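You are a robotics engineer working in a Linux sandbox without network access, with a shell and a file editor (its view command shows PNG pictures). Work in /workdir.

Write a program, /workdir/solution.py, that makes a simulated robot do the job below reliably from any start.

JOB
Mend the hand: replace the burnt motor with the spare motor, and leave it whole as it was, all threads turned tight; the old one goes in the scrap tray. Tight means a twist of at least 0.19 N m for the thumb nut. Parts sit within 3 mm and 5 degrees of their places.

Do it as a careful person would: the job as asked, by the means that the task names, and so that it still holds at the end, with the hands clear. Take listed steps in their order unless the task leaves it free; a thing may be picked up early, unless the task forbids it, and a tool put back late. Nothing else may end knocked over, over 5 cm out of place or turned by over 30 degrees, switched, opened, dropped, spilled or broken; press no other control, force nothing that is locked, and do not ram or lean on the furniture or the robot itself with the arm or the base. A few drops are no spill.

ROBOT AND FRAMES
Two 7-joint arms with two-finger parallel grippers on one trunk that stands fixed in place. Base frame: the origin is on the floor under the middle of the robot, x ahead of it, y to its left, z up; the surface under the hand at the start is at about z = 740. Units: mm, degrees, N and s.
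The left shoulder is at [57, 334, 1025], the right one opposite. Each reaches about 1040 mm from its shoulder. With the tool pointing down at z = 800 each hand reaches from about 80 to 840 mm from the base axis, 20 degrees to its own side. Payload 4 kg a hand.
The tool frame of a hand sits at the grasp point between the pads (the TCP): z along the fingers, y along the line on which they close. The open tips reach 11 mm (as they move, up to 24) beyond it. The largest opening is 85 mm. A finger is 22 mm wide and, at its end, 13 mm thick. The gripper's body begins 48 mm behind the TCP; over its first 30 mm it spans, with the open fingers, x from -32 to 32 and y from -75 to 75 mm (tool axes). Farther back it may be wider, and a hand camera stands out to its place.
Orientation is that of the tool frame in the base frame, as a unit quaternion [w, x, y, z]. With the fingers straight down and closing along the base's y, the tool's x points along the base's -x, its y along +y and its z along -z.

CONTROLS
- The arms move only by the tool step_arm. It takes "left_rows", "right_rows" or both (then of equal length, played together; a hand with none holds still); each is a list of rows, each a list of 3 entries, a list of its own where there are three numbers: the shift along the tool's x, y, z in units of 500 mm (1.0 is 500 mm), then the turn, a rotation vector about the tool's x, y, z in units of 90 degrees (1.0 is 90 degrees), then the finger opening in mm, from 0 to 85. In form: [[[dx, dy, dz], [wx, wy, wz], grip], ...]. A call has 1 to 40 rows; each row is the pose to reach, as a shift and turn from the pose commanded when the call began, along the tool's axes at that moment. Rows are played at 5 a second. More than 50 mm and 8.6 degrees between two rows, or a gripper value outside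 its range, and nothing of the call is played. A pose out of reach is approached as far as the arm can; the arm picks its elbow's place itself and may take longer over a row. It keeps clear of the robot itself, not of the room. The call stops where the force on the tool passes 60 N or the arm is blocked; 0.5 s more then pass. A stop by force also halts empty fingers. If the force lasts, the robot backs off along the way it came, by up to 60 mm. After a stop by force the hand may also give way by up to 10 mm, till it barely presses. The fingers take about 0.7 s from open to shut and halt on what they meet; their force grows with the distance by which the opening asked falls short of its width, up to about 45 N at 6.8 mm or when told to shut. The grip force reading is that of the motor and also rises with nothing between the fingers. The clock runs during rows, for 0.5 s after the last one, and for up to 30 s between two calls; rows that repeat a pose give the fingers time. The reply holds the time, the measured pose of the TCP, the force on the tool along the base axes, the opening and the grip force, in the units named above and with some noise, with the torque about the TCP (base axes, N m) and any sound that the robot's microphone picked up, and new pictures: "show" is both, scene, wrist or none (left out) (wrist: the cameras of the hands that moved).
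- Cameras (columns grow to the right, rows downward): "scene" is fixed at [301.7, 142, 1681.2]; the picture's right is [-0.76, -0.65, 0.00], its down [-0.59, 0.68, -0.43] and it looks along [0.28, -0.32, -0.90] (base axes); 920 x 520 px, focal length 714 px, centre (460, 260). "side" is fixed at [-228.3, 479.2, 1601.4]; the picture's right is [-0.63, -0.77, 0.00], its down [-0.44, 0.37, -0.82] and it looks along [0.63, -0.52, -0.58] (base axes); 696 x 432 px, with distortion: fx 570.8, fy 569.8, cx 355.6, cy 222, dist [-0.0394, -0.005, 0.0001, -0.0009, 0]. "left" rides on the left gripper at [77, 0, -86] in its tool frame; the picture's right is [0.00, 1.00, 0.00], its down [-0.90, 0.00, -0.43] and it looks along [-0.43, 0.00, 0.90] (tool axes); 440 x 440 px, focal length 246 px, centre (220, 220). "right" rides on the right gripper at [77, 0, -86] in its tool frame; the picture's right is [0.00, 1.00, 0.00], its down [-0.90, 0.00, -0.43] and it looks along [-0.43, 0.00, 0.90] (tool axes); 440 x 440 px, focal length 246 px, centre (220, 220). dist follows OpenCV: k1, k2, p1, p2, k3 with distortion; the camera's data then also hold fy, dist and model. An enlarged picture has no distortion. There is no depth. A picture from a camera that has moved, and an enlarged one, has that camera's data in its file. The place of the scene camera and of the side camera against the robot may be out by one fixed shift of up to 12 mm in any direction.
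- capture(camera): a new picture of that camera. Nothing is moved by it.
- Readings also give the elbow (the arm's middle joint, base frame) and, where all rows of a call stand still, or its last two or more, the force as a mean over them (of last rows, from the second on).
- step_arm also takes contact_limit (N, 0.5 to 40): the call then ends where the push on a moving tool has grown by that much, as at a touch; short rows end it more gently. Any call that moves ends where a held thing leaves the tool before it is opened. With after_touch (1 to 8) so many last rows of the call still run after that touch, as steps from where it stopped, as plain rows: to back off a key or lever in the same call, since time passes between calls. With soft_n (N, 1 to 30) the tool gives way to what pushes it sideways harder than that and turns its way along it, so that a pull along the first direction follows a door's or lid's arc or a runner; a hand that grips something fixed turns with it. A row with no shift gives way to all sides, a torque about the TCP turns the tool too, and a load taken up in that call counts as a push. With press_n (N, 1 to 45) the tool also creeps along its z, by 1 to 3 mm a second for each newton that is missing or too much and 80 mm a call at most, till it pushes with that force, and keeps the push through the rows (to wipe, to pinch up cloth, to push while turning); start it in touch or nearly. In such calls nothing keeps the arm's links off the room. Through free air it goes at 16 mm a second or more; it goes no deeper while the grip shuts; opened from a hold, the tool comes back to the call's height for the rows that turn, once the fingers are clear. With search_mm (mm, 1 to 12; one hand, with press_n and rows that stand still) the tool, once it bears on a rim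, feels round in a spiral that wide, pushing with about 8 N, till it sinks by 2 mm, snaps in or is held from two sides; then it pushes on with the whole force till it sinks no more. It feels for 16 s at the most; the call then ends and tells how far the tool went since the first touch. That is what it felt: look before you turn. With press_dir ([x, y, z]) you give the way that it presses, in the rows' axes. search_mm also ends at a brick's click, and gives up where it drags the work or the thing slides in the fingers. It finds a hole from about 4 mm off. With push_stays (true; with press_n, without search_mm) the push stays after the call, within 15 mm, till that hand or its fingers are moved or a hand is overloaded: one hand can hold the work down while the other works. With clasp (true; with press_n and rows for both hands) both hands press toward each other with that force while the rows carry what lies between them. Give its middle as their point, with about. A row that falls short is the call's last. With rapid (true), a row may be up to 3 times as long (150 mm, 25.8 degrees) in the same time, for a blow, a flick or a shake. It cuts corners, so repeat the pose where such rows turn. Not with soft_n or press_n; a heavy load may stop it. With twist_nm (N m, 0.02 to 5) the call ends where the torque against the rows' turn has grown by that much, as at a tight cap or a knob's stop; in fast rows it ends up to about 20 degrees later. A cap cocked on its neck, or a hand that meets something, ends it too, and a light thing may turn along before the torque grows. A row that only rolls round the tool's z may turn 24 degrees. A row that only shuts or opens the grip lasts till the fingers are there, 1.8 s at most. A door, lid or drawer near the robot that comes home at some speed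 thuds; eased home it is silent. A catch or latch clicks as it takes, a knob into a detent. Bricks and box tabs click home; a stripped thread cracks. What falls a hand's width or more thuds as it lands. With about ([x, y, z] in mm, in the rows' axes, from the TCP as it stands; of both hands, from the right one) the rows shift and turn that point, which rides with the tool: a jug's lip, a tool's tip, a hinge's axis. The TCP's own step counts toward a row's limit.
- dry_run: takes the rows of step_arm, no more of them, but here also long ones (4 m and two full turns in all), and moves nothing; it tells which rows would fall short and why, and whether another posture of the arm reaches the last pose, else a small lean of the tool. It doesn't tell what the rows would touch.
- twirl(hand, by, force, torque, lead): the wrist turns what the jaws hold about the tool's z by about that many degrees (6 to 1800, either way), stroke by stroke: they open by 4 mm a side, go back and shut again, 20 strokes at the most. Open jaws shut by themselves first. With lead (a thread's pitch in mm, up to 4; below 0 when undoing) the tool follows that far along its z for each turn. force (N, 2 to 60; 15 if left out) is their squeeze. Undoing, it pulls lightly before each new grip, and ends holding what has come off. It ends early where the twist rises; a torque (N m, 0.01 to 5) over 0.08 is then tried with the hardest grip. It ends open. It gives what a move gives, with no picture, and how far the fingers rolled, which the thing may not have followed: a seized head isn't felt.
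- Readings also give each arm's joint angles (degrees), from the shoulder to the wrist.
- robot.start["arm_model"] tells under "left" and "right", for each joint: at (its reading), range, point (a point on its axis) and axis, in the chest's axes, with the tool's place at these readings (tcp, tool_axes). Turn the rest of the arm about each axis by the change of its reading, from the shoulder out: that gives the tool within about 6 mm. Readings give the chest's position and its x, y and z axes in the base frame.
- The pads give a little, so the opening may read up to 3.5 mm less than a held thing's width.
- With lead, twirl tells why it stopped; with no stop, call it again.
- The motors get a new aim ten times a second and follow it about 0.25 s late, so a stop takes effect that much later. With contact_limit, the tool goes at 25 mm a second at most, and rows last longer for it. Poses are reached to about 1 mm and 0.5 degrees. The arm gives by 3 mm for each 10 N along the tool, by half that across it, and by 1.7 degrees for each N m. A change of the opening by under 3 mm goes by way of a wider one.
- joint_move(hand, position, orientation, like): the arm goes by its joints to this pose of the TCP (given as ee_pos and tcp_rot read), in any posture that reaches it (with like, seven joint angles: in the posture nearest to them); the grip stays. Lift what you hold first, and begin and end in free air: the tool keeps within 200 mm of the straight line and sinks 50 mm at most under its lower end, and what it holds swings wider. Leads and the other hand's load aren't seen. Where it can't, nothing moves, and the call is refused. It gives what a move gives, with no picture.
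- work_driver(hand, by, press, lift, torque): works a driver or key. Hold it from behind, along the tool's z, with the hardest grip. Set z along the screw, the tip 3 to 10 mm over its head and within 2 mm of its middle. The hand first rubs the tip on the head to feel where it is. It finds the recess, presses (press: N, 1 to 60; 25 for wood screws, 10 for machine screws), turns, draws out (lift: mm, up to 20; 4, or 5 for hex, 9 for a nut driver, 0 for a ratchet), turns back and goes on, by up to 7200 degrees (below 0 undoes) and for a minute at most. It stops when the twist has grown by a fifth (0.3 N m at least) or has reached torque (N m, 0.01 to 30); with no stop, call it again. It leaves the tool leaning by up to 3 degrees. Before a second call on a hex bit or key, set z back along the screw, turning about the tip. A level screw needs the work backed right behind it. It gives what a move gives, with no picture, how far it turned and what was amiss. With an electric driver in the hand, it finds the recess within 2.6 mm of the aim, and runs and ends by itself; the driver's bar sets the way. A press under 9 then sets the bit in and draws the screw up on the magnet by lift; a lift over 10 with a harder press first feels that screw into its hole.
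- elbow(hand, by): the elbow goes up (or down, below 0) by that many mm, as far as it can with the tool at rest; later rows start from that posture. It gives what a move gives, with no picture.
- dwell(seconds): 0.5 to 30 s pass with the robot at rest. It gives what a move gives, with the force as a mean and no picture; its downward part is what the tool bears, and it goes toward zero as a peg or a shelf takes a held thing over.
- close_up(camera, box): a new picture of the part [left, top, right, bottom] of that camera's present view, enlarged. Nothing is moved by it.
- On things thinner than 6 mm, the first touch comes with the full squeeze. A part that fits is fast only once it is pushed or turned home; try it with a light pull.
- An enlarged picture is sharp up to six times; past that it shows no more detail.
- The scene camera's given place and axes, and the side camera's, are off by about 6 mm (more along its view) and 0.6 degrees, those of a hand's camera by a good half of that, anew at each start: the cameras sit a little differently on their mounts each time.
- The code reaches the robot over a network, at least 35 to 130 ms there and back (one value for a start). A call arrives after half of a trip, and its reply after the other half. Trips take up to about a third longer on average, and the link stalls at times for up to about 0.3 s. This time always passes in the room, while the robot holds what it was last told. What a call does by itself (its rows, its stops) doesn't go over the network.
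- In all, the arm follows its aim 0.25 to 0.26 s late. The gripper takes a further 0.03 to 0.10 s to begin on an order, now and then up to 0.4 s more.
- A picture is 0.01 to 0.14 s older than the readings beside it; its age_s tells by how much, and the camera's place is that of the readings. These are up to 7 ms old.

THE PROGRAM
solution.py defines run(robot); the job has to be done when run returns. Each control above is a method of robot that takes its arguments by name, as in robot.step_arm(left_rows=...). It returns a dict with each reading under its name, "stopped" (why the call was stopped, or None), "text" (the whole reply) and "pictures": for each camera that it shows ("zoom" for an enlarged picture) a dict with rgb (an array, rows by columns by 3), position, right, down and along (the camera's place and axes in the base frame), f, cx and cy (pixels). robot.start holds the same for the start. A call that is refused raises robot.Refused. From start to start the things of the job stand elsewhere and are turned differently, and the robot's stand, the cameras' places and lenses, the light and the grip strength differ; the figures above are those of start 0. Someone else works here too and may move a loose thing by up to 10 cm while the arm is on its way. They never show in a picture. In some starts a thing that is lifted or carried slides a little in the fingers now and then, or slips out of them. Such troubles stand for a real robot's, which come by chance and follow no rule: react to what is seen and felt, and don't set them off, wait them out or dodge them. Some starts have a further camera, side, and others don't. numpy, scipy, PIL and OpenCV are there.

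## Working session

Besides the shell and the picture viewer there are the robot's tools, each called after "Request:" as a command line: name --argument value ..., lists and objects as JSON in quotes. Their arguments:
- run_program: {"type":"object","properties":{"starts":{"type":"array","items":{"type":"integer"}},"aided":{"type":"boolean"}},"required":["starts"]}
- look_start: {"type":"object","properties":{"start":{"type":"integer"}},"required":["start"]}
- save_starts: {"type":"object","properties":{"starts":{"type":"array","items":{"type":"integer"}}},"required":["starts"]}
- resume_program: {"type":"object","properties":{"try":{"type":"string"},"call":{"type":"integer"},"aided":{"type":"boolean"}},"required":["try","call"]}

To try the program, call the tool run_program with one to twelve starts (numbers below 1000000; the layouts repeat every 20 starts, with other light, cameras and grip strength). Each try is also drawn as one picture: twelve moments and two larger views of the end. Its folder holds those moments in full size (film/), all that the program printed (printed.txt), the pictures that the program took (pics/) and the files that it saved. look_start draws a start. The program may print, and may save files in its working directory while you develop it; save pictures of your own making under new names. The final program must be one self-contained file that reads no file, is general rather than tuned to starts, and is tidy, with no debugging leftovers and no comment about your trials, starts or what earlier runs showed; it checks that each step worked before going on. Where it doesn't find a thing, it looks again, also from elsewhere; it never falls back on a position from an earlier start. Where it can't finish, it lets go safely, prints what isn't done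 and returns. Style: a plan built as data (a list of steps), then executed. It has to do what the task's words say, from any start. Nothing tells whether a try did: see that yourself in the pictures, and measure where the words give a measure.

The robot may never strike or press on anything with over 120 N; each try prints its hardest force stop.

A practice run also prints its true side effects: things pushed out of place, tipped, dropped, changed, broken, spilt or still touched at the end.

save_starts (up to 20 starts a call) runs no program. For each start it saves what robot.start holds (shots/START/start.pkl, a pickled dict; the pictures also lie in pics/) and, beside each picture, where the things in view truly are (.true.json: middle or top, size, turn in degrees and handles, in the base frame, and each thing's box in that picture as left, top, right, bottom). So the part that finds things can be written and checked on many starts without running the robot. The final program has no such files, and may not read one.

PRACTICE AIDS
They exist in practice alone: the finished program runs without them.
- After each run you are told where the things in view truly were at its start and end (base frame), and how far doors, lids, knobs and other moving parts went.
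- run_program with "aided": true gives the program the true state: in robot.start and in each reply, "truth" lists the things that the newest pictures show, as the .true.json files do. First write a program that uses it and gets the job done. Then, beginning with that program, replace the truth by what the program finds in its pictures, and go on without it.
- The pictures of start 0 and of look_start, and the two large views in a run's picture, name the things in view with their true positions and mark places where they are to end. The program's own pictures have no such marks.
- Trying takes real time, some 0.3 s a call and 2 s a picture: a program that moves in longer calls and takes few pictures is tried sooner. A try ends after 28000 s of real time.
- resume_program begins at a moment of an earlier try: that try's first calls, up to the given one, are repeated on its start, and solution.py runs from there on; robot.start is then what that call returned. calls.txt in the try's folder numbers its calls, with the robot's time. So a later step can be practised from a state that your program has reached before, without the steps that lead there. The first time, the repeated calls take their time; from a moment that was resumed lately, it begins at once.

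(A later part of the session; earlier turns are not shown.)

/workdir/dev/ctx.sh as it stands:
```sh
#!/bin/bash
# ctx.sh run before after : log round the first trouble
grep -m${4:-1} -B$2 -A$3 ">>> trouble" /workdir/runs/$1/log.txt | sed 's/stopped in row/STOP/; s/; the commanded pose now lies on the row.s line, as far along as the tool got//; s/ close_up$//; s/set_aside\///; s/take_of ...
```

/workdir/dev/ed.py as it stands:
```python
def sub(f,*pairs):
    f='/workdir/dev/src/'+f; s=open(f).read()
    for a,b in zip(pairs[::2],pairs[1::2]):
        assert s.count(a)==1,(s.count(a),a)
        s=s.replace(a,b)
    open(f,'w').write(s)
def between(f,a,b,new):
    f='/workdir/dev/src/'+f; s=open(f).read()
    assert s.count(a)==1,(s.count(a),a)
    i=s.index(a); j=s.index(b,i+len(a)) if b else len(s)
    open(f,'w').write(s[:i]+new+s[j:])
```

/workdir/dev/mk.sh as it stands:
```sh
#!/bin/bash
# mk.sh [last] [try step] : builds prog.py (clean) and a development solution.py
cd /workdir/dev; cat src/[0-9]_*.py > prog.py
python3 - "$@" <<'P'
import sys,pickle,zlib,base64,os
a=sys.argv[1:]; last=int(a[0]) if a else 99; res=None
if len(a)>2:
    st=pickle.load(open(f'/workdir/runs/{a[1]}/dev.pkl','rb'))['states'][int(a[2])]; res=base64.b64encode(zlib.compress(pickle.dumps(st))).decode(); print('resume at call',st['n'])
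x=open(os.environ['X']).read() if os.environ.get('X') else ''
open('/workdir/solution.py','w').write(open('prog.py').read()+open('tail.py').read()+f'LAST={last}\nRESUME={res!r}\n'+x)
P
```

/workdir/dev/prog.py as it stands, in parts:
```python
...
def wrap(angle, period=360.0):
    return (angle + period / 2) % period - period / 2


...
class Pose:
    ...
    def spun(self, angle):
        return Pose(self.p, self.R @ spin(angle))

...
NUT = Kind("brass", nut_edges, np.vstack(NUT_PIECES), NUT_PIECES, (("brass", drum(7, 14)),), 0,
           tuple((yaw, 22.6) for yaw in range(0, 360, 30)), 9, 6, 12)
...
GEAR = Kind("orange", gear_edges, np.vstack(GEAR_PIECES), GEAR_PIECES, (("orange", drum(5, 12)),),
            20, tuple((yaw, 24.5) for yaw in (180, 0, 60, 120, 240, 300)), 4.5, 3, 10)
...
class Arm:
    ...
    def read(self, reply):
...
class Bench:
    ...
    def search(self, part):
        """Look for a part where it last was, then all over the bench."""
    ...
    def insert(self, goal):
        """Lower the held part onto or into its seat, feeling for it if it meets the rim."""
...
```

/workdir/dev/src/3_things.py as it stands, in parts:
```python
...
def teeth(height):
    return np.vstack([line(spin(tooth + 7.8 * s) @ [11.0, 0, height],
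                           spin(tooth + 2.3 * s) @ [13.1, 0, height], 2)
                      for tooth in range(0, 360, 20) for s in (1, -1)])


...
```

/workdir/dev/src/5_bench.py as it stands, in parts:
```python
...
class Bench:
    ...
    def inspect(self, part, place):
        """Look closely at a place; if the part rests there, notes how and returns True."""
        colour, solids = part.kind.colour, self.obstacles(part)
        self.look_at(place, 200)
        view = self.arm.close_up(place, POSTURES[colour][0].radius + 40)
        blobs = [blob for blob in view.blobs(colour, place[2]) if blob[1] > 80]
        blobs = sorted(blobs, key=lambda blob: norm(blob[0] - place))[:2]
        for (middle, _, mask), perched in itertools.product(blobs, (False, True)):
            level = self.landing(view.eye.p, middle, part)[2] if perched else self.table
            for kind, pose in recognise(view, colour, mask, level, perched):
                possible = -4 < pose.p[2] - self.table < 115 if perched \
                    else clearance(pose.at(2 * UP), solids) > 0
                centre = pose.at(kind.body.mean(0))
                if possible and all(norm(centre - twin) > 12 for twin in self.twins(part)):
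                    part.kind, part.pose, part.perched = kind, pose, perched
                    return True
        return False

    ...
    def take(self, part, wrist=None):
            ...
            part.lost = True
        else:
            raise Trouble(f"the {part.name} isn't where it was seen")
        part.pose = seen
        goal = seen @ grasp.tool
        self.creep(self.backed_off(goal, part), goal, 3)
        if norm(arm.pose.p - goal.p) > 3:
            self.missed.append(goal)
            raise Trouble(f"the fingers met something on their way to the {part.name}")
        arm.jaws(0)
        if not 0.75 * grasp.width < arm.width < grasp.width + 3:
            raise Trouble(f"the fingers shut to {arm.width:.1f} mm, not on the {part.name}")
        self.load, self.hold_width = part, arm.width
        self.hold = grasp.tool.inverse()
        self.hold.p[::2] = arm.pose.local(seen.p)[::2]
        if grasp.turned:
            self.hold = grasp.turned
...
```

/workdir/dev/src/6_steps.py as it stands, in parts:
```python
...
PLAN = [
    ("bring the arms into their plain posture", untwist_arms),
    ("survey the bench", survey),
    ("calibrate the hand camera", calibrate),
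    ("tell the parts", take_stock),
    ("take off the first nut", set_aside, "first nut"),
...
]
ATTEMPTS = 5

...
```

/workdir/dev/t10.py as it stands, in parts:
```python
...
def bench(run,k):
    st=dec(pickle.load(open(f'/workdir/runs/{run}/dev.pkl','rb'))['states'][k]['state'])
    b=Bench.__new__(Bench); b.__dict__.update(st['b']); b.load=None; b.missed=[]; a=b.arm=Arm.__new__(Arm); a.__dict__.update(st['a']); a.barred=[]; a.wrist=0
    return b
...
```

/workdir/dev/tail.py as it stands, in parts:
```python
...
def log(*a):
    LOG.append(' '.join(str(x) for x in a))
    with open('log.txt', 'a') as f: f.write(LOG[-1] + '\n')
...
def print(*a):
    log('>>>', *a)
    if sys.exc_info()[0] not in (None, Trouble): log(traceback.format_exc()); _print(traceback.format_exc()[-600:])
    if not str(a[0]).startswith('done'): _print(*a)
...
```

```bash
cd /workdir/runs; grep -h joint_move 025_*/log.txt | sed 's/np.float64//g' | cut -c1-700 | sed 's/left_contact.*left_joint/ ... /; s/\\nright_ee.*//' ; grep -c "out of reach" 025_*/log.txt; grep -h "out of reach" 025_*/log.txt | cut -c1-260 | head; python3 - <<'P'
import glob,re,numpy as np
for f in sorted(glob.glob('025_*/log.txt')):
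    q=np.array([eval(m.group(1)) for l in open(f) if (m:=re.search(r' q (\[.*?\])',l)) and 'survey/step_aside' not in l])
    print(f[:11],q.min(0),q.max(0))
P
awk '/===== .* fit the gear/,/===== .* fit the guard/' 025_start15/log.txt | cut -c1-200 | grep -E "match|truth|hold|lower|release"
```

```text
1 untwist_arms/untwist joint_move {'hand': 'left', 'position': [(445.1), (312.7), (1119.2)], 'orientation': [(0.000999999500000375), (0.0), (0.999999500000375), (0.0)], 'like': [(2.1073712736563985), 15, 0, 80, 0, 85, (177.89262872634356)]} 'time_s: 6.8\nleft_ee_pos: [445.4, 312.9, 1119.6]\nleft_tcp_rot: [0.0, 0.001, 1.0, 0.0]\n ...  angles: [-6.2, 10.2, -10.7, 81.8, 1.9, 88.1, 175.8]\nleft_elbow: [131.7, 344.1, 1437.9]
1 untwist_arms/untwist joint_move {'hand': 'left', 'position': [(466.3), (279.6), (1089.1)], 'orientation': [(0.0), (0.0), (1.0), (0.0)], 'like': [(6.5893177790033715), 15, 0, 80, 0, 85, (173.4106822209966)]} 'time_s: 6.8\nleft_ee_pos: [466.1, 279.6, 1088.7]\nleft_tcp_rot: [0.0, 0.0, 1.0, 0.0]\n ...  angles: [6.6, 13.3, -0.3, 83.3, 0.1, 83.4, 173.1]\nleft_elbow: [156.4, 324.6, 1434.3]
1 untwist_arms/untwist joint_move {'hand': 'left', 'position': [(452.2), (359.3), (1058.1)], 'orientation': [(0.0009999990000015002), (-0.0009999990000015002), (0.9999990000015), (0.0)], 'like': [(-4.74443771423804), 15, 0, 80, 0, 85, (184.6298461934091)]} 'time_s: 7.7\nleft_ee_pos: [451.6, 359.3, 1058.0]\nleft_tcp_rot: [0.003, 0.0, 1.0, 0.001]\n ...  angles: [-30.5, 14.3, -33.6, 90.4, 8.2, 77.3, 176.0]\nleft_elbow: [144.4, 386.0, 1427.7]
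025_start15/log.txt:0
025_start40/log.txt:0
025_start46/log.txt:0
025_start47/log.txt:0
025_start48/log.txt:0
025_start51/log.txt:0
025_start15 [ -86   -2  -79   57  -72   12 -125] [ 76  66  91 135  60  88 174]
025_start40 [ -21    0  -70   31  -61    7 -131] [ 69  69  76 119  60  93 169]
025_start46 [ -19   -1  -72   20  -63   20 -129] [ 58  66  80 110  60  95 167]
025_start47 [-100   21 -101   40  -63   17 -136] [ 63  65  83 121  59  94 147]
025_start48 [  -9   -1  -71   31  -58   23 -143] [ 71  72  71 114  60  99 169]
025_start51 [ -15    0  -70   40  -64   24 -137] [ 65  67  76 107  60  96 169]
   match GEAR guess ([359.9, 196.4, 739.8], -89.9, 0.0) -> ([359.9, 196.2, 739.8], -88.3, 0.0) 0.99
      truth drive gear [360.0, 196.0, 746.0] -91.0 0 fit-true [-0.1, 0.2, -0.2] guess-true [-0.1, 0.4, -0.2]
238 fit/insert/see_hold/close_up close_up
   match GEAR guess ([466.1, 206.2, 829.9], -87.6, 0.2) -> ([466.2, 206.7, 829.9], -84.2, 0.2) 0.86
      truth drive gear [466.0, 206.0, 836.0] -87.0 0 fit-true [0.2, 0.7, -0.1] guess-true [0.1, 0.2, -0.1]
   hold [0.2, 0.0, 24.3] -> [0.2, 0.0, 24.3] turn [0.0, 0.0, 0.0]
239 498.2 fit/insert/lower/creep 17 [466.6, 205.7, 836.1] y92.4 l0.2 q [17, 31, 0, 107, 0, 40, 71] F [-0.5, -0.7, 0.2] T 0.03 w 23.9 54.9 stopped in row 17 : TOUCH; the commanded pose now lies on the 
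240 499.2 fit/release/jaws 1 [466.2, 205.1, 836.0] y92.4 l0.2 q [17, 31, 0, 107, 0, 40, 71] F [-0.8, -0.2, 0.6] T -0.01 w 32.2 0.2 
241 500.8 fit/release/move 5 [467.0, 205.7, 858.4] y92.4 l0.2 q [16, 29, 0, 106, 0, 44, 71] F [-0.1, 0.3, 0.1] T 0.02 w 32.2 0.1 
   match GEAR guess ([466.5, 205.5, 812.0], -87.4, 0.0) -> ([466.7, 205.5, 812.0], -84.3, 0.0) 0.92
      truth drive gear [467.0, 205.0, 818.0] -87.0 0 fit-true [-0.3, 0.5, -0.0] guess-true [-0.5, 0.5, 0.0]
```

```bash
cd /workdir/runs; python3 - <<'P'
import glob,re,numpy as np
for f in sorted(glob.glob('025_*/log.txt')+glob.glob('020_*/log.txt')+glob.glob('015_*/log.txt')):
    L=open(f).read().split('\n'); out=[]
    for a,b in zip(L,L[1:]):
        m=re.search(r'match GEAR .*-> \(\[.*\], (\S+), \S+\) (\S+)',a); t=re.search(r'truth drive gear \[.*?\] (\S+) ',b)
        if m and t: out.append('%.1f'%((float(m.group(1))-float(t.group(1))+10)%20-10))
    print(f[:11],' '.join(out))
P
grep -B5 -A4 -m1 -E " q \[-(9[0-9]|100)" 025_start47/log.txt | grep -v "^   " | cut -c1-130
```

```text
015_start24 
015_start25 
015_start26 
015_start27 
015_start29 
015_start30 
015_start31 
015_start33 
015_start35 
015_start36 
020_start21 2.8 2.8 2.7 2.5 2.7
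020_start22 2.6 2.8 2.8 2.7 2.7
020_start24 2.5 2.8 2.7 2.8 2.8
020_start26 2.5 2.6 2.5 2.4 2.6
020_start29 2.5 2.4 2.3 2.1 2.1 2.7 2.2
020_start30 2.6 2.2 2.2 3.0 3.0
020_start31 2.7 2.7 2.6 2.5 2.5
020_start33 2.2 2.2 2.2 2.5 2.5
025_start15 2.6 2.6 2.7 2.8 2.7
025_start40 2.5 2.7 2.7 2.2 2.3
025_start46 2.6 2.7 2.6 2.4 2.5
025_start47 2.7 2.5 2.6 2.6 2.7
025_start48 2.9 2.4 2.4 2.9 3.0
025_start51 2.5 2.6 2.6 3.1 3.0
333 check_hand/see/close_up close_up
>>> done: check the hand
===== 17 take the arm away after call 333
334 708.4 clear_away/travel 11 [330.4, 475.2, 1129.7] y39.8 l0.1 q [-100, 23, -101, 90, 22, 94, 139] F [0.1, 0.4, 0.0] T -0.02 w 8
>>> done: take the arm away
```

```bash
cd /workdir/dev; cat > /tmp/e.py <<'P'
import sys; sys.path.insert(0,'/workdir/dev')
from ed import *
sub('3_things.py','for tooth in range(0, 360, 20) for s in (1, -1)])','for tooth in np.arange(2.6, 360, 20) for s in (1, -1)])')
P
python3 /tmp/e.py; ./mk.sh
```

```text
(no output)
```

Request:
run_program --starts '[52,53,54,55,56,57,58,59,60,61,62,63]'

```text
start 52: the program ran to its end; ended at 805 s after 377 calls; force stops 0; side effects: none; picture: runs/026_start52/film.png
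truly, at the start (base frame, mm): finger motor middle [614.0, 14.0, 798.0], turned -90.0 degrees; spare motor middle [777.0, 118.0, 764.0], turned 174.0 degrees; drive gear middle [566.0, 5.0, 818.0], turned -90.0 degrees; drive gear middle [614.0, 5.0, 818.0], turned -90.0 degrees; gear guard middle [590.0, 7.0, 838.0], turned -90.0 degrees; thumb nut middle [590.0, 56.0, 838.0], turned -90.0 degrees; thumb nut middle [590.0, -42.0, 838.0], turned -90.0 degrees; burnt motor middle [566.0, 14.0, 798.0], turned -90.0 degrees; scrap tray top [550.0, -300.0, 744.0], turned -90.0 degrees; scrap tray middle [550.0, -300.0, 753.0], turned -90.0 degrees
truly, at the end (base frame, mm): finger motor middle [614.0, 14.0, 798.0], turned -90.0 degrees; spare motor middle [566.0, 14.0, 798.0], turned -90.0 degrees; drive gear middle [566.0, 5.0, 818.0], turned -90.0 degrees; drive gear middle [614.0, 5.0, 818.0], turned -90.0 degrees; gear guard middle [590.0, 6.0, 838.0], turned -90.0 degrees; thumb nut middle [590.0, 56.0, 838.0], turned -152.0 degrees; thumb nut middle [590.0, -42.0, 838.0], turned -73.0 degrees; burnt motor middle [550.0, -304.0, 768.0], turned -80.0 degrees; scrap tray top [550.0, -300.0, 744.0], turned -90.0 degrees
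trouble (take off the first nut): the fingers met something on their way to the first nut
trouble (fit the spare motor): the spare motor slipped out of the fingers
trouble (fit the spare motor): the spare motor slipped out of the fingers
the first nut is turned to 0.40 N m
the second nut is turned to 0.39 N m

start 53: the program ran to its end; ended at 753 s after 354 calls; force stops 0; side effects: none; picture: runs/026_start53/film.png
truly, at the start (base frame, mm): finger motor middle [564.0, 164.0, 798.0], turned -90.0 degrees; spare motor middle [446.0, 92.0, 764.0], turned -148.0 degrees; drive gear middle [516.0, 155.0, 818.0], turned -90.0 degrees; drive gear middle [564.0, 155.0, 818.0], turned -90.0 degrees; gear guard middle [540.0, 157.0, 838.0], turned -90.0 degrees; thumb nut middle [540.0, 206.0, 838.0], turned -90.0 degrees; thumb nut middle [540.0, 108.0, 838.0], turned -90.0 degrees; burnt motor middle [516.0, 164.0, 798.0], turned -90.0 degrees; scrap tray top [500.0, -150.0, 744.0], turned -90.0 degrees; scrap tray middle [500.0, -150.0, 753.0], turned -90.0 degrees
truly, at the end (base frame, mm): finger motor middle [564.0, 164.0, 798.0], turned -90.0 degrees; spare motor middle [516.0, 164.0, 798.0], turned -90.0 degrees; drive gear middle [516.0, 156.0, 818.0], turned -90.0 degrees; drive gear middle [564.0, 155.0, 818.0], turned -90.0 degrees; gear guard middle [541.0, 156.0, 838.0], turned 90.0 degrees; thumb nut middle [540.0, 206.0, 838.0], turned -102.0 degrees; thumb nut middle [540.0, 108.0, 838.0], turned -57.0 degrees; burnt motor middle [501.0, -151.0, 768.0], turned -80.0 degrees; scrap tray top [500.0, -150.0, 744.0], turned -90.0 degrees
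trouble (fit the guard): the fingers shut to 0.1 mm, not on the guard
the first nut is turned to 0.37 N m
the second nut is turned to 0.35 N m

start 54: the program ran to its end; ended at 728 s after 331 calls; force stops 0; side effects: none; picture: runs/026_start54/film.png
truly, at the start (base frame, mm): finger motor middle [514.0, 64.0, 798.0], turned -90.0 degrees; spare motor middle [361.0, 238.0, 764.0], turned -44.0 degrees; drive gear middle [466.0, 55.0, 818.0], turned -90.0 degrees; drive gear middle [514.0, 55.0, 818.0], turned -90.0 degrees; gear guard middle [490.0, 57.0, 838.0], turned -90.0 degrees; thumb nut middle [490.0, 106.0, 838.0], turned -90.0 degrees; thumb nut middle [490.0, 8.0, 838.0], turned -90.0 degrees; burnt motor middle [466.0, 64.0, 798.0], turned -90.0 degrees; scrap tray top [373.0, 58.0, 744.0], turned -180.0 degrees; scrap tray middle [373.0, 58.0, 753.0], turned -180.0 degrees; leaflet middle [788.0, -78.0, 873.0], turned -70.0 degrees
truly, at the end (base frame, mm): finger motor middle [514.0, 64.0, 798.0], turned -90.0 degrees; spare motor middle [466.0, 64.0, 798.0], turned -90.0 degrees; drive gear middle [467.0, 55.0, 818.0], turned -90.0 degrees; drive gear middle [514.0, 55.0, 818.0], turned -90.0 degrees; gear guard middle [490.0, 57.0, 838.0], turned -90.0 degrees; thumb nut middle [490.0, 106.0, 838.0], turned 56.0 degrees; thumb nut middle [490.0, 8.0, 838.0], turned -6.0 degrees; burnt motor middle [374.0, 59.0, 768.0], turned -100.0 degrees; scrap tray top [373.0, 58.0, 744.0], turned -180.0 degrees
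the first nut is turned to 0.36 N m
the second nut is turned to 0.39 N m

start 55: the program ran to its end; ended at 842 s after 390 calls; force stops 0; side effects: none; picture: runs/026_start55/film.png
truly, at the start (base frame, mm): finger motor middle [514.0, 214.0, 798.0], turned -90.0 degrees; spare motor middle [370.0, 488.0, 764.0], turned -168.0 degrees; drive gear middle [466.0, 205.0, 818.0], turned -90.0 degrees; drive gear middle [514.0, 205.0, 818.0], turned -90.0 degrees; gear guard middle [490.0, 207.0, 838.0], turned -90.0 degrees; thumb nut middle [490.0, 256.0, 838.0], turned -90.0 degrees; thumb nut middle [490.0, 158.0, 838.0], turned -90.0 degrees; burnt motor middle [466.0, 214.0, 798.0], turned -90.0 degrees; scrap tray top [450.0, -100.0, 744.0], turned -90.0 degrees; leaflet middle [770.0, 273.0, 873.0], turned -69.0 degrees; scrap tray middle [450.0, -100.0, 753.0], turned -90.0 degrees
truly, at the end (base frame, mm): finger motor middle [514.0, 214.0, 798.0], turned -90.0 degrees; spare motor middle [466.0, 214.0, 798.0], turned -90.0 degrees; drive gear middle [466.0, 206.0, 818.0], turned 168.0 degrees; drive gear middle [514.0, 205.0, 818.0], turned -90.0 degrees; gear guard middle [490.0, 207.0, 838.0], turned -90.0 degrees; thumb nut middle [490.0, 256.0, 838.0], turned 89.0 degrees; thumb nut middle [490.0, 158.0, 838.0], turned -3.0 degrees; burnt motor middle [450.0, -100.0, 768.0], turned -80.0 degrees; scrap tray top [450.0, -100.0, 744.0], turned -90.0 degrees
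trouble (fit the spare motor): the spare motor slipped out of the fingers
trouble (fit the gear): the fingers shut to 0.2 mm, not on the gear
trouble (fit the gear): the gear doesn't sit in its place
the first nut is turned to 0.36 N m
the second nut is turned to 0.39 N m

start 56: the program ran to its end; ended at 733 s after 341 calls; force stops 0; side effects: none; picture: runs/026_start56/film.png
truly, at the start (base frame, mm): finger motor middle [514.0, 164.0, 798.0], turned -90.0 degrees; spare motor middle [627.0, 349.0, 764.0], turned 174.0 degrees; drive gear middle [466.0, 155.0, 818.0], turned -90.0 degrees; drive gear middle [514.0, 155.0, 818.0], turned -90.0 degrees; gear guard middle [490.0, 157.0, 838.0], turned -90.0 degrees; thumb nut middle [490.0, 206.0, 838.0], turned -90.0 degrees; thumb nut middle [490.0, 108.0, 838.0], turned -90.0 degrees; burnt motor middle [466.0, 164.0, 798.0], turned -90.0 degrees; scrap tray top [450.0, -150.0, 744.0], turned -90.0 degrees; scrap tray middle [450.0, -150.0, 753.0], turned -90.0 degrees
truly, at the end (base frame, mm): finger motor middle [514.0, 164.0, 798.0], turned -90.0 degrees; spare motor middle [466.0, 164.0, 798.0], turned -90.0 degrees; drive gear middle [465.0, 154.0, 818.0], turned -90.0 degrees; drive gear middle [514.0, 155.0, 818.0], turned -90.0 degrees; gear guard middle [490.0, 156.0, 838.0], turned -90.0 degrees; thumb nut middle [490.0, 206.0, 838.0], turned -47.0 degrees; thumb nut middle [490.0, 108.0, 838.0], turned 174.0 degrees; burnt motor middle [450.0, -150.0, 768.0], turned -100.0 degrees; scrap tray top [450.0, -150.0, 744.0], turned -90.0 degrees
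the first nut is turned to 0.38 N m
the second nut is turned to 0.37 N m

start 57: the program ran to its end; ended at 748 s after 336 calls; force stops 0; side effects: none; picture: runs/026_start57/film.png
truly, at the start (base frame, mm): finger motor middle [664.0, 214.0, 798.0], turned -90.0 degrees; spare motor middle [639.0, 422.0, 764.0], turned -87.0 degrees; drive gear middle [616.0, 205.0, 818.0], turned -90.0 degrees; drive gear middle [664.0, 205.0, 818.0], turned -90.0 degrees; gear guard middle [640.0, 207.0, 838.0], turned -90.0 degrees; thumb nut middle [640.0, 256.0, 838.0], turned -90.0 degrees; thumb nut middle [640.0, 158.0, 838.0], turned -90.0 degrees; burnt motor middle [616.0, 214.0, 798.0], turned -90.0 degrees; scrap tray top [600.0, -100.0, 744.0], turned -90.0 degrees; scrap tray middle [600.0, -100.0, 753.0], turned -90.0 degrees
truly, at the end (base frame, mm): finger motor middle [664.0, 214.0, 798.0], turned -90.0 degrees; spare motor middle [616.0, 213.0, 798.0], turned -90.0 degrees; drive gear middle [616.0, 204.0, 818.0], turned -91.0 degrees; drive gear middle [664.0, 205.0, 818.0], turned -90.0 degrees; gear guard middle [640.0, 206.0, 838.0], turned -90.0 degrees; thumb nut middle [640.0, 256.0, 838.0], turned 40.0 degrees; thumb nut middle [640.0, 158.0, 838.0], turned 13.0 degrees; burnt motor middle [601.0, -101.0, 768.0], turned -100.0 degrees; scrap tray top [600.0, -100.0, 744.0], turned -90.0 degrees
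the first nut is turned to 0.40 N m
the second nut is turned to 0.35 N m

start 58: the program ran to its end; ended at 864 s after 414 calls; force stops 0; side effects: none; picture: runs/026_start58/film.png
truly, at the start (base frame, mm): finger motor middle [714.0, 114.0, 798.0], turned -90.0 degrees; spare motor middle [823.0, 369.0, 764.0], turned -133.0 degrees; drive gear middle [666.0, 105.0, 818.0], turned -90.0 degrees; drive gear middle [714.0, 105.0, 818.0], turned -90.0 degrees; gear guard middle [690.0, 107.0, 838.0], turned -90.0 degrees; thumb nut middle [690.0, 156.0, 838.0], turned -90.0 degrees; thumb nut middle [690.0, 58.0, 838.0], turned -90.0 degrees; burnt motor middle [666.0, 114.0, 798.0], turned -90.0 degrees; scrap tray top [650.0, -200.0, 744.0], turned -90.0 degrees; scrap tray middle [650.0, -200.0, 753.0], turned -90.0 degrees
truly, at the end (base frame, mm): finger motor middle [714.0, 114.0, 798.0], turned -90.0 degrees; spare motor middle [666.0, 113.0, 798.0], turned -90.0 degrees; drive gear middle [666.0, 104.0, 818.0], turned -90.0 degrees; drive gear middle [714.0, 105.0, 818.0], turned -90.0 degrees; gear guard middle [691.0, 106.0, 838.0], turned -90.0 degrees; thumb nut middle [690.0, 156.0, 838.0], turned 109.0 degrees; thumb nut middle [690.0, 58.0, 838.0], turned 68.0 degrees; burnt motor middle [649.0, -174.0, 753.0], turned 14.0 degrees; scrap tray top [651.0, -203.0, 744.0], turned -91.0 degrees
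trouble (put the burnt motor in the scrap tray): the burnt motor slipped out of the fingers
the first nut is turned to 0.38 N m
the second nut is turned to 0.36 N m

start 59: the program ran to its end; ended at 828 s after 388 calls; force stops 0; side effects: none; picture: runs/026_start59/film.png
truly, at the start (base frame, mm): finger motor middle [614.0, 64.0, 798.0], turned -90.0 degrees; spare motor middle [702.0, 125.0, 764.0], turned -102.0 degrees; drive gear middle [566.0, 55.0, 818.0], turned -90.0 degrees; drive gear middle [614.0, 55.0, 818.0], turned -90.0 degrees; gear guard middle [590.0, 57.0, 838.0], turned -90.0 degrees; thumb nut middle [590.0, 106.0, 838.0], turned -90.0 degrees; thumb nut middle [590.0, 8.0, 838.0], turned -90.0 degrees; burnt motor middle [566.0, 64.0, 798.0], turned -90.0 degrees; scrap tray top [550.0, -250.0, 744.0], turned -90.0 degrees; scrap tray middle [550.0, -250.0, 753.0], turned -90.0 degrees
truly, at the end (base frame, mm): finger motor middle [614.0, 64.0, 798.0], turned -90.0 degrees; spare motor middle [566.0, 64.0, 798.0], turned -90.0 degrees; drive gear middle [567.0, 55.0, 818.0], turned 12.0 degrees; drive gear middle [614.0, 55.0, 818.0], turned -90.0 degrees; gear guard middle [591.0, 57.0, 838.0], turned -90.0 degrees; thumb nut middle [590.0, 106.0, 838.0], turned 2.0 degrees; thumb nut middle [590.0, 8.0, 838.0], turned -6.0 degrees; burnt motor middle [548.0, -246.0, 768.0], turned -80.0 degrees; scrap tray top [550.0, -250.0, 744.0], turned -90.0 degrees
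trouble (take off the gear): the gear slipped out of the fingers
trouble (fit the gear): the gear slipped out of the fingers
trouble (fit the gear): the gear slipped out of the fingers
the first nut is turned to 0.37 N m
the second nut is turned to 0.37 N m

start 60: the program ran to its end; ended at 760 s after 352 calls; force stops 0; side effects: none; picture: runs/026_start60/film.png
truly, at the start (base frame, mm): finger motor middle [614.0, 64.0, 798.0], turned -90.0 degrees; spare motor middle [526.0, -18.0, 764.0], turned -18.0 degrees; drive gear middle [566.0, 55.0, 818.0], turned -90.0 degrees; drive gear middle [614.0, 55.0, 818.0], turned -90.0 degrees; gear guard middle [590.0, 57.0, 838.0], turned -90.0 degrees; thumb nut middle [590.0, 106.0, 838.0], turned -90.0 degrees; thumb nut middle [590.0, 8.0, 838.0], turned -90.0 degrees; burnt motor middle [566.0, 64.0, 798.0], turned -90.0 degrees; scrap tray top [550.0, -250.0, 744.0], turned -90.0 degrees; scrap tray middle [550.0, -250.0, 753.0], turned -90.0 degrees
truly, at the end (base frame, mm): finger motor middle [614.0, 64.0, 798.0], turned -90.0 degrees; spare motor middle [566.0, 64.0, 798.0], turned -90.0 degrees; drive gear middle [566.0, 55.0, 818.0], turned -90.0 degrees; drive gear middle [614.0, 55.0, 818.0], turned -90.0 degrees; gear guard middle [591.0, 56.0, 838.0], turned -90.0 degrees; thumb nut middle [590.0, 106.0, 838.0], turned 4.0 degrees; thumb nut middle [590.0, 8.0, 838.0], turned -22.0 degrees; burnt motor middle [548.0, -245.0, 768.0], turned -80.0 degrees; scrap tray top [550.0, -250.0, 744.0], turned -90.0 degrees
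the first nut is turned to 0.39 N m
the second nut is turned to 0.37 N m

start 61: the program ran to its end; ended at 738 s after 342 calls; force stops 0; side effects: none; picture: runs/026_start61/film.png
truly, at the start (base frame, mm): finger motor middle [614.0, 164.0, 798.0], turned -90.0 degrees; spare motor middle [554.0, 348.0, 764.0], turned -171.0 degrees; drive gear middle [566.0, 155.0, 818.0], turned -90.0 degrees; drive gear middle [614.0, 155.0, 818.0], turned -90.0 degrees; gear guard middle [590.0, 157.0, 838.0], turned -90.0 degrees; thumb nut middle [590.0, 206.0, 838.0], turned -90.0 degrees; thumb nut middle [590.0, 108.0, 838.0], turned -90.0 degrees; burnt motor middle [566.0, 164.0, 798.0], turned -90.0 degrees; scrap tray top [550.0, -150.0, 744.0], turned -90.0 degrees; scrap tray middle [550.0, -150.0, 753.0], turned -90.0 degrees
truly, at the end (base frame, mm): finger motor middle [614.0, 164.0, 798.0], turned -90.0 degrees; spare motor middle [566.0, 164.0, 798.0], turned -90.0 degrees; drive gear middle [566.0, 155.0, 818.0], turned -90.0 degrees; drive gear middle [614.0, 155.0, 818.0], turned -90.0 degrees; gear guard middle [590.0, 156.0, 838.0], turned -90.0 degrees; thumb nut middle [590.0, 206.0, 838.0], turned -147.0 degrees; thumb nut middle [590.0, 108.0, 838.0], turned -20.0 degrees; burnt motor middle [550.0, -150.0, 768.0], turned -100.0 degrees; scrap tray top [550.0, -150.0, 744.0], turned -90.0 degrees
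the first nut is turned to 0.36 N m
the second nut is turned to 0.36 N m

start 62: the program ran to its end; ended at 729 s after 341 calls; force stops 0; side effects: none; picture: runs/026_start62/film.png
truly, at the start (base frame, mm): finger motor middle [564.0, 114.0, 798.0], turned -90.0 degrees; spare motor middle [395.0, 362.0, 764.0], turned 126.0 degrees; drive gear middle [516.0, 105.0, 818.0], turned -90.0 degrees; drive gear middle [564.0, 105.0, 818.0], turned -90.0 degrees; gear guard middle [540.0, 107.0, 838.0], turned -90.0 degrees; thumb nut middle [540.0, 156.0, 838.0], turned -90.0 degrees; thumb nut middle [540.0, 58.0, 838.0], turned -90.0 degrees; burnt motor middle [516.0, 114.0, 798.0], turned -90.0 degrees; scrap tray top [500.0, -200.0, 744.0], turned -90.0 degrees; scrap tray middle [500.0, -200.0, 753.0], turned -90.0 degrees
truly, at the end (base frame, mm): finger motor middle [564.0, 114.0, 798.0], turned -90.0 degrees; spare motor middle [516.0, 114.0, 798.0], turned -90.0 degrees; drive gear middle [516.0, 104.0, 818.0], turned -90.0 degrees; drive gear middle [564.0, 105.0, 818.0], turned -90.0 degrees; gear guard middle [540.0, 107.0, 838.0], turned -90.0 degrees; thumb nut middle [540.0, 156.0, 838.0], turned -110.0 degrees; thumb nut middle [540.0, 58.0, 838.0], turned 2.0 degrees; burnt motor middle [502.0, -201.0, 768.0], turned -100.0 degrees; scrap tray top [500.0, -200.0, 744.0], turned -90.0 degrees
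the first nut is turned to 0.35 N m
the second nut is turned to 0.40 N m

start 63: the program ran to its end; ended at 745 s after 340 calls; force stops 0; side effects: none; picture: runs/026_start63/film.png
truly, at the start (base frame, mm): finger motor middle [614.0, 114.0, 798.0], turned -90.0 degrees; spare motor middle [451.0, 33.0, 764.0], turned -54.0 degrees; drive gear middle [566.0, 105.0, 818.0], turned -90.0 degrees; drive gear middle [614.0, 105.0, 818.0], turned -90.0 degrees; gear guard middle [590.0, 107.0, 838.0], turned -90.0 degrees; thumb nut middle [590.0, 156.0, 838.0], turned -90.0 degrees; thumb nut middle [590.0, 58.0, 838.0], turned -90.0 degrees; burnt motor middle [566.0, 114.0, 798.0], turned -90.0 degrees; scrap tray top [550.0, -200.0, 744.0], turned -90.0 degrees; scrap tray middle [550.0, -200.0, 753.0], turned -90.0 degrees
truly, at the end (base frame, mm): finger motor middle [614.0, 114.0, 798.0], turned -90.0 degrees; spare motor middle [566.0, 114.0, 798.0], turned -90.0 degrees; drive gear middle [565.0, 104.0, 818.0], turned -90.0 degrees; drive gear middle [614.0, 105.0, 818.0], turned -90.0 degrees; gear guard middle [590.0, 106.0, 838.0], turned -90.0 degrees; thumb nut middle [590.0, 156.0, 838.0], turned 42.0 degrees; thumb nut middle [590.0, 58.0, 838.0], turned -29.0 degrees; burnt motor middle [547.0, -196.0, 768.0], turned -60.0 degrees; scrap tray top [550.0, -200.0, 744.0], turned -90.0 degrees
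the first nut is turned to 0.36 N m
the second nut is turned to 0.38 N m
```

```bash
cd /workdir/runs; W=190 ../dev/ctx.sh 026_start52 5 8 | sed 's/ q \[[^]]*\]//'; echo; awk '/===== .* scrap tray/,/===== .* fit the spare/' 026_start58/log.txt | sed 's/ q \[[^]]*\]//; s/scrap\///; s/take_off\///; s/; the commanded.*//' | grep -v -E "close_up$|capture$" | cut -c1-165 | tail -n +8 | head -70
```

```text
36 43.1 take/travel 6 [586.4, 55.6, 896.6] y0.1 l0.4 F [0.5, 0.7, 0.6] T 0.0 w 28.0 0.1 
37 44.1 take/travel 2 [591.4, 54.1, 876.5] y-0.2 l0.5 F [0.5, 0.2, -0.2] T 0.04 w 28.0 0.0 
38 take/see/close_up
   match NUT guess ([590.0, 55.6, 830.5], -90.1, 0.0) -> ([590.0, 55.5, 830.7], -90.1, 0.0) 0.91
39 46.3 take/creep 7 [592.4, 55.2, 854.6] y-0.2 l0.3 F [-0.1, -0.2, -0.2] T -0.02 w 28.0 0.1 
>>> trouble (take off the first nut): the fingers met something on their way to the first nut
40 47.1 withdraw/jaws 1 [592.5, 55.1, 854.9] y-0.2 l0.3 F [-0.4, 0.3, -0.4] T -0.02 w 28.0 0.0 
41 48.0 withdraw/jaws 1 [592.8, 56.1, 854.6] y-0.2 l0.3 F [-0.3, 2.9, 1.3] T -0.01 w 33.9 0.1 
42 50.0 withdraw/move 7 [591.1, 54.5, 889.2] y-0.2 l0.3 F [-0.6, -0.1, -0.6] T -0.02 w 33.9 0.0 
43 51.2 take/travel 1 [592.7, 54.8, 892.0] y-0.2 l0.3 F [-0.4, -0.6, -0.2] T -0.02 w 33.9 0.0 
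44 52.5 take/travel 4 [591.0, 54.9, 891.9] y30.0 l0.2 F [-0.1, 0.6, 0.2] T 0.02 w 27.9 0.0 
45 53.5 take/travel 2 [591.7, 56.1, 876.0] y29.8 l0.2 F [1.4, -0.2, 0.4] T -0.02 w 27.9 0.2 
46 take/see/close_up
   match NUT guess ([590.0, 55.5, 830.7], -90.1, 0.0) -> ([589.8, 55.6, 830.8], -90.1, 0.0) 0.94

159 364.4 lift/move 6 [667.2, 113.1, 842.7] y90.2 l0.2 F [0.0, 0.2, -1.7] T -0.02 w 18.1 43.2 
160 365.8 look_at_tray/shows_whole/look_at/travel 2 [665.7, 113.9, 892.6] y90.2 l0.2 F [-0.4, -0.4, -0.9] T 0.01 w 18.1 44.1 
161 368.8 look_at_tray/shows_whole/look_at/travel 12 [624.7, -132.9, 914.2] y89.4 l11.8 F [0.3, -0.3, -0.8] T 0.01 w 0.0 34.4 heard: thud
>>> trouble (put the burnt motor in the scrap tray): the burnt motor slipped out of the fingers
162 369.5 withdraw/jaws 1 [624.7, -132.6, 914.0] y89.4 l11.8 F [-0.2, 0.5, 0.4] T -0.03 w 0.0 35.0 stopped in row 1 : the held thing left the tool
163 370.6 withdraw/jaws 1 [624.7, -132.6, 914.1] y89.4 l11.8 F [0.2, 0.0, -0.8] T 0.01 w 6.0 0.1 
164 371.7 shows_in_tray/look_at_tray/shows_whole/look_at/travel 2 [623.9, -132.2, 913.4] y89.4 l11.8 F [0.8, -0.7, 0.2] T 0.01 w 6.0 0.0 
>>> done: put the burnt motor in the scrap tray
===== 9 fit the spare motor after call 166
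```

```bash
cd /workdir/runs; grep -E "take/creep|lower/creep" 026_start52/log.txt | sed 's/; the commanded.*//; s/stopped in row/STOP/' | cut -c1-175 | head -12; sed -n '/^3[2-9] /p' 026_start52/log.txt | cut -c1-150; python3 - <<'P'
import glob,re,numpy as np
# how far the arm ends from the nut's axis in the first take, and the height
for f in sorted(glob.glob('02[456]_*/log.txt')):
    L=open(f).read().split('\n'); out=[]
    for a,b in zip(L,L[1:]):
        m=re.search(r'match (NUT|GEAR) .*-> \((\[.*?\])',a); t=re.search(r'take/creep \d+ (\[.*?\])',b)
        if m and t:
            d=np.array(eval(t.group(1)))-eval(m.group(2))-[0,0,27 if m.group(1)=='NUT' else 25.5]
            out.append('%.1f/%.1f'%(np.hypot(*d[:2]),d[2]))
    if out: print(f[:11],' '.join(out[:7]))
P
```

```text
39 46.3 set_aside/take_off/take/creep 7 [592.4, 55.2, 854.6] y-0.2 l0.3 q [14, 51, -26, 66, 22, 66, 138] F [-0.1, -0.2, -0.2] T -0.02 w 28.0 0.1 
47 55.7 set_aside/take_off/take/creep 7 [590.8, 55.6, 857.8] y29.8 l0.2 q [17, 50, -20, 66, 17, 65, 112] F [-0.3, 0.0, 1.4] T 0.01 w 27.9 0.0 
87 176.9 set_aside/park/lower/creep 20 [474.4, 86.9, 766.2] y0.2 l0.1 q [22, 44, -11, 98, 13, 37, 137] F [-0.2, 0.4, 1.0] T 0.03 w 23.2 49.6 STOP 19 : TOUCH
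95 188.2 set_aside/take_off/take/creep 8 [589.1, -43.3, 858.4] y-0.2 l0.1 q [29, 56, -14, 51, 12, 73, 139] F [-0.9, 0.4, -0.3] T -0.04 w 28.0 0.0 
135 315.1 set_aside/park/lower/creep 20 [475.6, -93.1, 767.3] y0.1 l0.3 q [48, 54, 6, 72, -6, 52, 139] F [-0.3, 0.2, 0.5] T -0.02 w 23.1 49.8 STOP 20 : TOUCH
142 326.8 set_aside/take_off/take/creep 9 [590.0, 7.1, 857.7] y89.6 l0.4 q [43, 53, 27, 61, -22, 70, 72] F [-0.8, 0.3, 0.0] T -0.03 w 21.8 0.1 
148 339.4 set_aside/park/lower/creep 20 [670.2, 280.2, 770.4] y90.0 l0.2 q [15, 58, 23, 68, -23, 58, 100] F [0.8, -0.2, -0.5] T 0.01 w 13.8 51.1 STOP 18 : TOUCH
156 352.0 set_aside/take_off/take/creep 7 [565.2, 5.0, 837.6] y89.6 l0.3 q [44, 51, 24, 68, -21, 64, 71] F [0.4, -0.5, -0.7] T 0.01 w 32.8 0.0 
162 362.7 set_aside/park/lower/creep 20 [460.8, 11.9, 765.8] y90.2 l0.2 q [51, 47, 22, 93, -23, 43, 71] F [0.6, 0.0, 0.3] T -0.03 w 24.2 50.9 STOP 19 : TOUCH
169 372.8 scrap/take_off/take/creep 9 [566.5, 13.0, 820.7] y89.5 l0.5 q [43, 52, 23, 70, -21, 62, 72] F [0.8, -0.8, 0.2] T 0.02 w 26.3 0.1 
176 386.2 scrap/lower/creep 20 [546.8, -283.6, 801.9] y99.9 l22.0 q [52, 66, 18, 43, -34, 55, 48] F [-0.9, 1.0, 0.2] T 0.01 w 18.0 51.0 STOP 13 : TOUCH
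184 398.4 fit/fetch/take/creep 11 [773.3, 116.7, 785.4] y173.6 l9.7 q [27, 70, 38, 38, -37, 68, 2] F [0.9, 0.5, 0.2] T 0.0 w 33.7 0.0 
32 take_stock/search/<genexpr>/places/views/picture capture
33 37.5 take_stock/search/<genexpr>/inspect/look_at/travel 3 [795.5, 150.4, 875.1] y30.6 l11.8 q [9, 66, -20, 29, 19, 74, 131] F [-0.5, -0.3, -0.2] T 
34 take_stock/search/<genexpr>/inspect/close_up close_up
35 41.4 set_aside/take_off/take/travel 1 [793.5, 148.3, 888.9] y30.6 l11.8 q [9, 65, -20, 28, 19, 76, 131] F [-0.3, -0.7, -1.0] T 0.04 w 85.6 0.0 
36 43.1 set_aside/take_off/take/travel 6 [586.4, 55.6, 896.6] y0.1 l0.4 q [14, 48, -27, 65, 21, 70, 138] F [0.5, 0.7, 0.6] T 0.0 w 28.0 0.1 
37 44.1 set_aside/take_off/take/travel 2 [591.4, 54.1, 876.5] y-0.2 l0.5 q [14, 50, -27, 64, 21, 69, 139] F [0.5, 0.2, -0.2] T 0.04 w 28.0 0.0 
38 set_aside/take_off/take/see/close_up close_up
39 46.3 set_aside/take_off/take/creep 7 [592.4, 55.2, 854.6] y-0.2 l0.3 q [14, 51, -26, 66, 22, 66, 138] F [-0.1, -0.2, -0.2] T -0.02 w 28.0 0.1 
024_start40 0.7/0.2 0.9/1.1 1.7/-1.0
024_start41 0.8/-0.1 0.8/-0.3 0.5/-0.7 0.3/-0.1 1.1/0.4 1.3/0.3
024_start42 0.7/-0.6 0.4/0.2 0.2/-0.1 0.2/0.3 0.7/0.4 0.5/0.2
024_start43 0.7/-0.1 0.8/-0.7 0.5/-0.9 0.6/-0.2 0.4/0.3 0.0/0.5
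024_start44 0.6/0.6 1.4/-0.5 0.6/-0.1 1.0/-0.5 0.3/-0.9 0.9/0.0
024_start45 0.3/0.0 0.1/-0.3 0.6/0.5 0.4/-0.1 0.5/0.0 0.5/-0.1
024_start46 0.3/0.3 4.2/10.4
024_start47 0.6/-0.3 0.9/0.5 1.0/0.2
024_start48 0.4/-0.1 1.0/-0.7 0.3/0.0 0.1/-1.0
024_start49 0.6/0.0 0.1/0.6 0.0/-0.5 0.8/-1.0 1.3/-0.5 1.7/-0.5 0.5/-0.6
024_start50 0.7/-0.5 1.0/-0.5 1.5/1.0 0.9/0.1 1.2/-0.3 0.5/-0.2
024_start51 0.2/0.6 0.2/-0.7 0.9/0.6
026_start52 2.4/-3.1 1.0/0.0 1.4/0.7 0.9/0.6 1.6/1.0 0.2/0.0 2.0/-0.1
026_start53 0.8/-0.2 0.7/-0.7 0.8/-1.2 1.2/0.8 1.5/-2.6 0.1/2.1
026_start54 1.1/0.3 0.9/-0.5 1.1/-0.2 1.5/-0.1 0.3/-0.3 0.9/-0.3
026_start55 0.3/0.2 0.1/-0.9 0.6/-0.8 0.2/-0.9 1.0/0.1 0.4/-0.1 0.4/0.1
026_start56 0.6/0.5 0.3/-0.4 0.9/-0.5 1.0/-0.4 0.2/0.3 0.9/-0.5
026_start57 0.5/-0.7 0.1/-0.8 0.6/0.0 0.7/0.1 0.5/-0.3 0.6/0.6
026_start58 0.2/0.8 0.9/0.0 0.5/-0.1 0.3/0.1 0.2/-1.4 0.9/-0.1
026_start59 0.4/0.0 0.4/-0.3 1.7/0.9 0.8/-0.6 1.5/-0.2 0.8/-2.0 0.5/0.5
026_start60 0.7/-0.2 0.1/-1.0 0.6/-0.1 0.3/0.5 0.4/-0.7 0.4/0.2
026_start61 0.3/0.1 0.7/0.5 0.7/-0.3 1.2/-1.4 0.4/0.0 0.6/-0.3
026_start62 0.3/0.2 1.0/1.3 1.0/0.2 1.0/-1.4 1.2/0.4 0.7/-1.4
026_start63 1.3/-0.1 0.1/0.2 0.2/0.4 1.6/-0.6 1.4/-1.5 1.2/-0.8
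```

```bash
cd /workdir/dev; cat > /tmp/e.py <<'P'
import sys; sys.path.insert(0,'/workdir/dev')
from ed import *
sub('5_bench.py',
'''                    part.kind, part.pose, part.perched = kind, pose, perched
''','''                    if part.pose and kind.symmetry:     # it has likelier turned little than much
                        turned = pose.yaw - part.pose.yaw
                        pose = pose.spun(wrap(turned, kind.symmetry) - turned)
                    part.kind, part.pose, part.perched = kind, pose, perched
''',
'''f"the fingers met something on their way to the {part.name}"''','''f"the fingers didn't get round the {part.name}"''')
sub('6_steps.py','ATTEMPTS = 5','ATTEMPTS = 8')
P
python3 /tmp/e.py; cat /tmp/x2.py
cat > /tmp/x5.py <<'P'
_survey = survey
src = __import__('inspect')
def survey_right(bench):
    bench.arms.reverse()
    _survey(bench)
PLAN[1] = ("survey the bench", survey_right)
P
X=/tmp/x5.py ./mk.sh
```

```text
def truth_of(bench, part):
    word = {'brass': 'nut', 'orange': 'drive gear', 'blue': 'spare', 'brown': 'burnt', 'black': 'guard'}[part.kind.colour]
    T = [t for t in ROBOT.truth if 'centre' in t and word in t['name']]
    t = min(T, key=lambda t: norm(np.array(t['centre']) - part.pose.p)) if T else None
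    return t and (t['centre'], t['tilt'])
def toss(bench, part, lean, height, yaw):
    arm = bench.arm; spot = bench.choose_spot()
    for y in range(yaw, yaw + 360, 30):
        R = down(y, lean); tool = Pose(spot.p + UP * height - R[:, 2] * TIP, R)
        if bench.suits(tool, 50, bench.obstacles(), 15) and arm.reaches(tool.raised(100)): break
    bench.travel(tool)
    part.pose, part.lost, bench.load = arm.pose @ bench.hold, True, None
    arm.jaws(min(85, arm.width + 25)); bench.withdraw()
def recover(bench, part):
    if bench.load is None and part.lost:
        bench.search(part); _print('  found', enc(part.kind)[1], ps(part.pose), part.perched, 'truth', truth_of(bench, part), 'call', ROBOT.n)
    bench.fetch(part)
def extra(bench):
    rng = np.random.default_rng(int(abs(bench.hand.p[0] * 1000)))
    for name, n in TESTS:
        part = bench.parts[name]
        if not carry_out(bench, 'fetch', Bench.fetch, part): continue
        for k in range(n):
            toss(bench, part, rng.choice([50, 62, 62]), rng.choice([35, 50, 70]), int(rng.integers(12)) * 30)
            ok = carry_out(bench, 'recover ' + name, recover, part)
            _print(name, k, ok, 'truth', truth_of(bench, part), 'call', ROBOT.n)
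            if not ok: break
        let_go(bench)
TESTS = [('spare motor', 4), ('first nut', 4)]
```

Request:
run_program --starts '[48,54]' --aided true

```text
start 48: the program ran to its end; ended at 798 s after 350 calls; force stops 0; side effects: none; picture: runs/027_start48/film.png
truly, at the start (base frame, mm): finger motor middle [614.0, 14.0, 798.0], turned -90.0 degrees; spare motor middle [602.0, 180.0, 764.0], turned 163.0 degrees; drive gear middle [566.0, 5.0, 818.0], turned -90.0 degrees; drive gear middle [614.0, 5.0, 818.0], turned -90.0 degrees; gear guard middle [590.0, 7.0, 838.0], turned -90.0 degrees; thumb nut middle [590.0, 56.0, 838.0], turned -90.0 degrees; thumb nut middle [590.0, -42.0, 838.0], turned -90.0 degrees; burnt motor middle [566.0, 14.0, 798.0], turned -90.0 degrees; scrap tray top [550.0, -300.0, 744.0], turned -90.0 degrees; scrap tray middle [550.0, -300.0, 753.0], turned -90.0 degrees
truly, at the end (base frame, mm): finger motor middle [614.0, 14.0, 798.0], turned -90.0 degrees; spare motor middle [566.0, 14.0, 798.0], turned -90.0 degrees; drive gear middle [566.0, 5.0, 818.0], turned -90.0 degrees; drive gear middle [614.0, 5.0, 818.0], turned -90.0 degrees; gear guard middle [589.0, 6.0, 838.0], turned -90.0 degrees; thumb nut middle [590.0, 56.0, 838.0], turned 89.0 degrees; thumb nut middle [590.0, -42.0, 838.0], turned 177.0 degrees; burnt motor middle [550.0, -300.0, 768.0], turned -100.0 degrees; scrap tray top [550.0, -300.0, 744.0], turned -90.0 degrees
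the first nut is turned to 0.37 N m
the second nut is turned to 0.36 N m

start 54: the program ran to its end; ended at 747 s after 334 calls; force stops 0; side effects: none; picture: runs/027_start54/film.png
truly, at the start (base frame, mm): finger motor middle [514.0, 64.0, 798.0], turned -90.0 degrees; spare motor middle [361.0, 238.0, 764.0], turned -44.0 degrees; drive gear middle [466.0, 55.0, 818.0], turned -90.0 degrees; drive gear middle [514.0, 55.0, 818.0], turned -90.0 degrees; gear guard middle [490.0, 57.0, 838.0], turned -90.0 degrees; thumb nut middle [490.0, 106.0, 838.0], turned -90.0 degrees; thumb nut middle [490.0, 8.0, 838.0], turned -90.0 degrees; burnt motor middle [466.0, 64.0, 798.0], turned -90.0 degrees; scrap tray top [373.0, 58.0, 744.0], turned -180.0 degrees; scrap tray middle [373.0, 58.0, 753.0], turned -180.0 degrees; leaflet middle [788.0, -78.0, 873.0], turned -70.0 degrees
truly, at the end (base frame, mm): finger motor middle [514.0, 64.0, 798.0], turned -90.0 degrees; spare motor middle [466.0, 64.0, 798.0], turned -90.0 degrees; drive gear middle [466.0, 55.0, 818.0], turned -91.0 degrees; drive gear middle [514.0, 55.0, 818.0], turned -90.0 degrees; gear guard middle [490.0, 58.0, 838.0], turned -90.0 degrees; thumb nut middle [490.0, 106.0, 838.0], turned -124.0 degrees; thumb nut middle [490.0, 8.0, 838.0], turned 8.0 degrees; burnt motor middle [374.0, 59.0, 768.0], turned -100.0 degrees; scrap tray top [373.0, 58.0, 744.0], turned -180.0 degrees
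the first nut is turned to 0.38 N m
the second nut is turned to 0.35 N m
```

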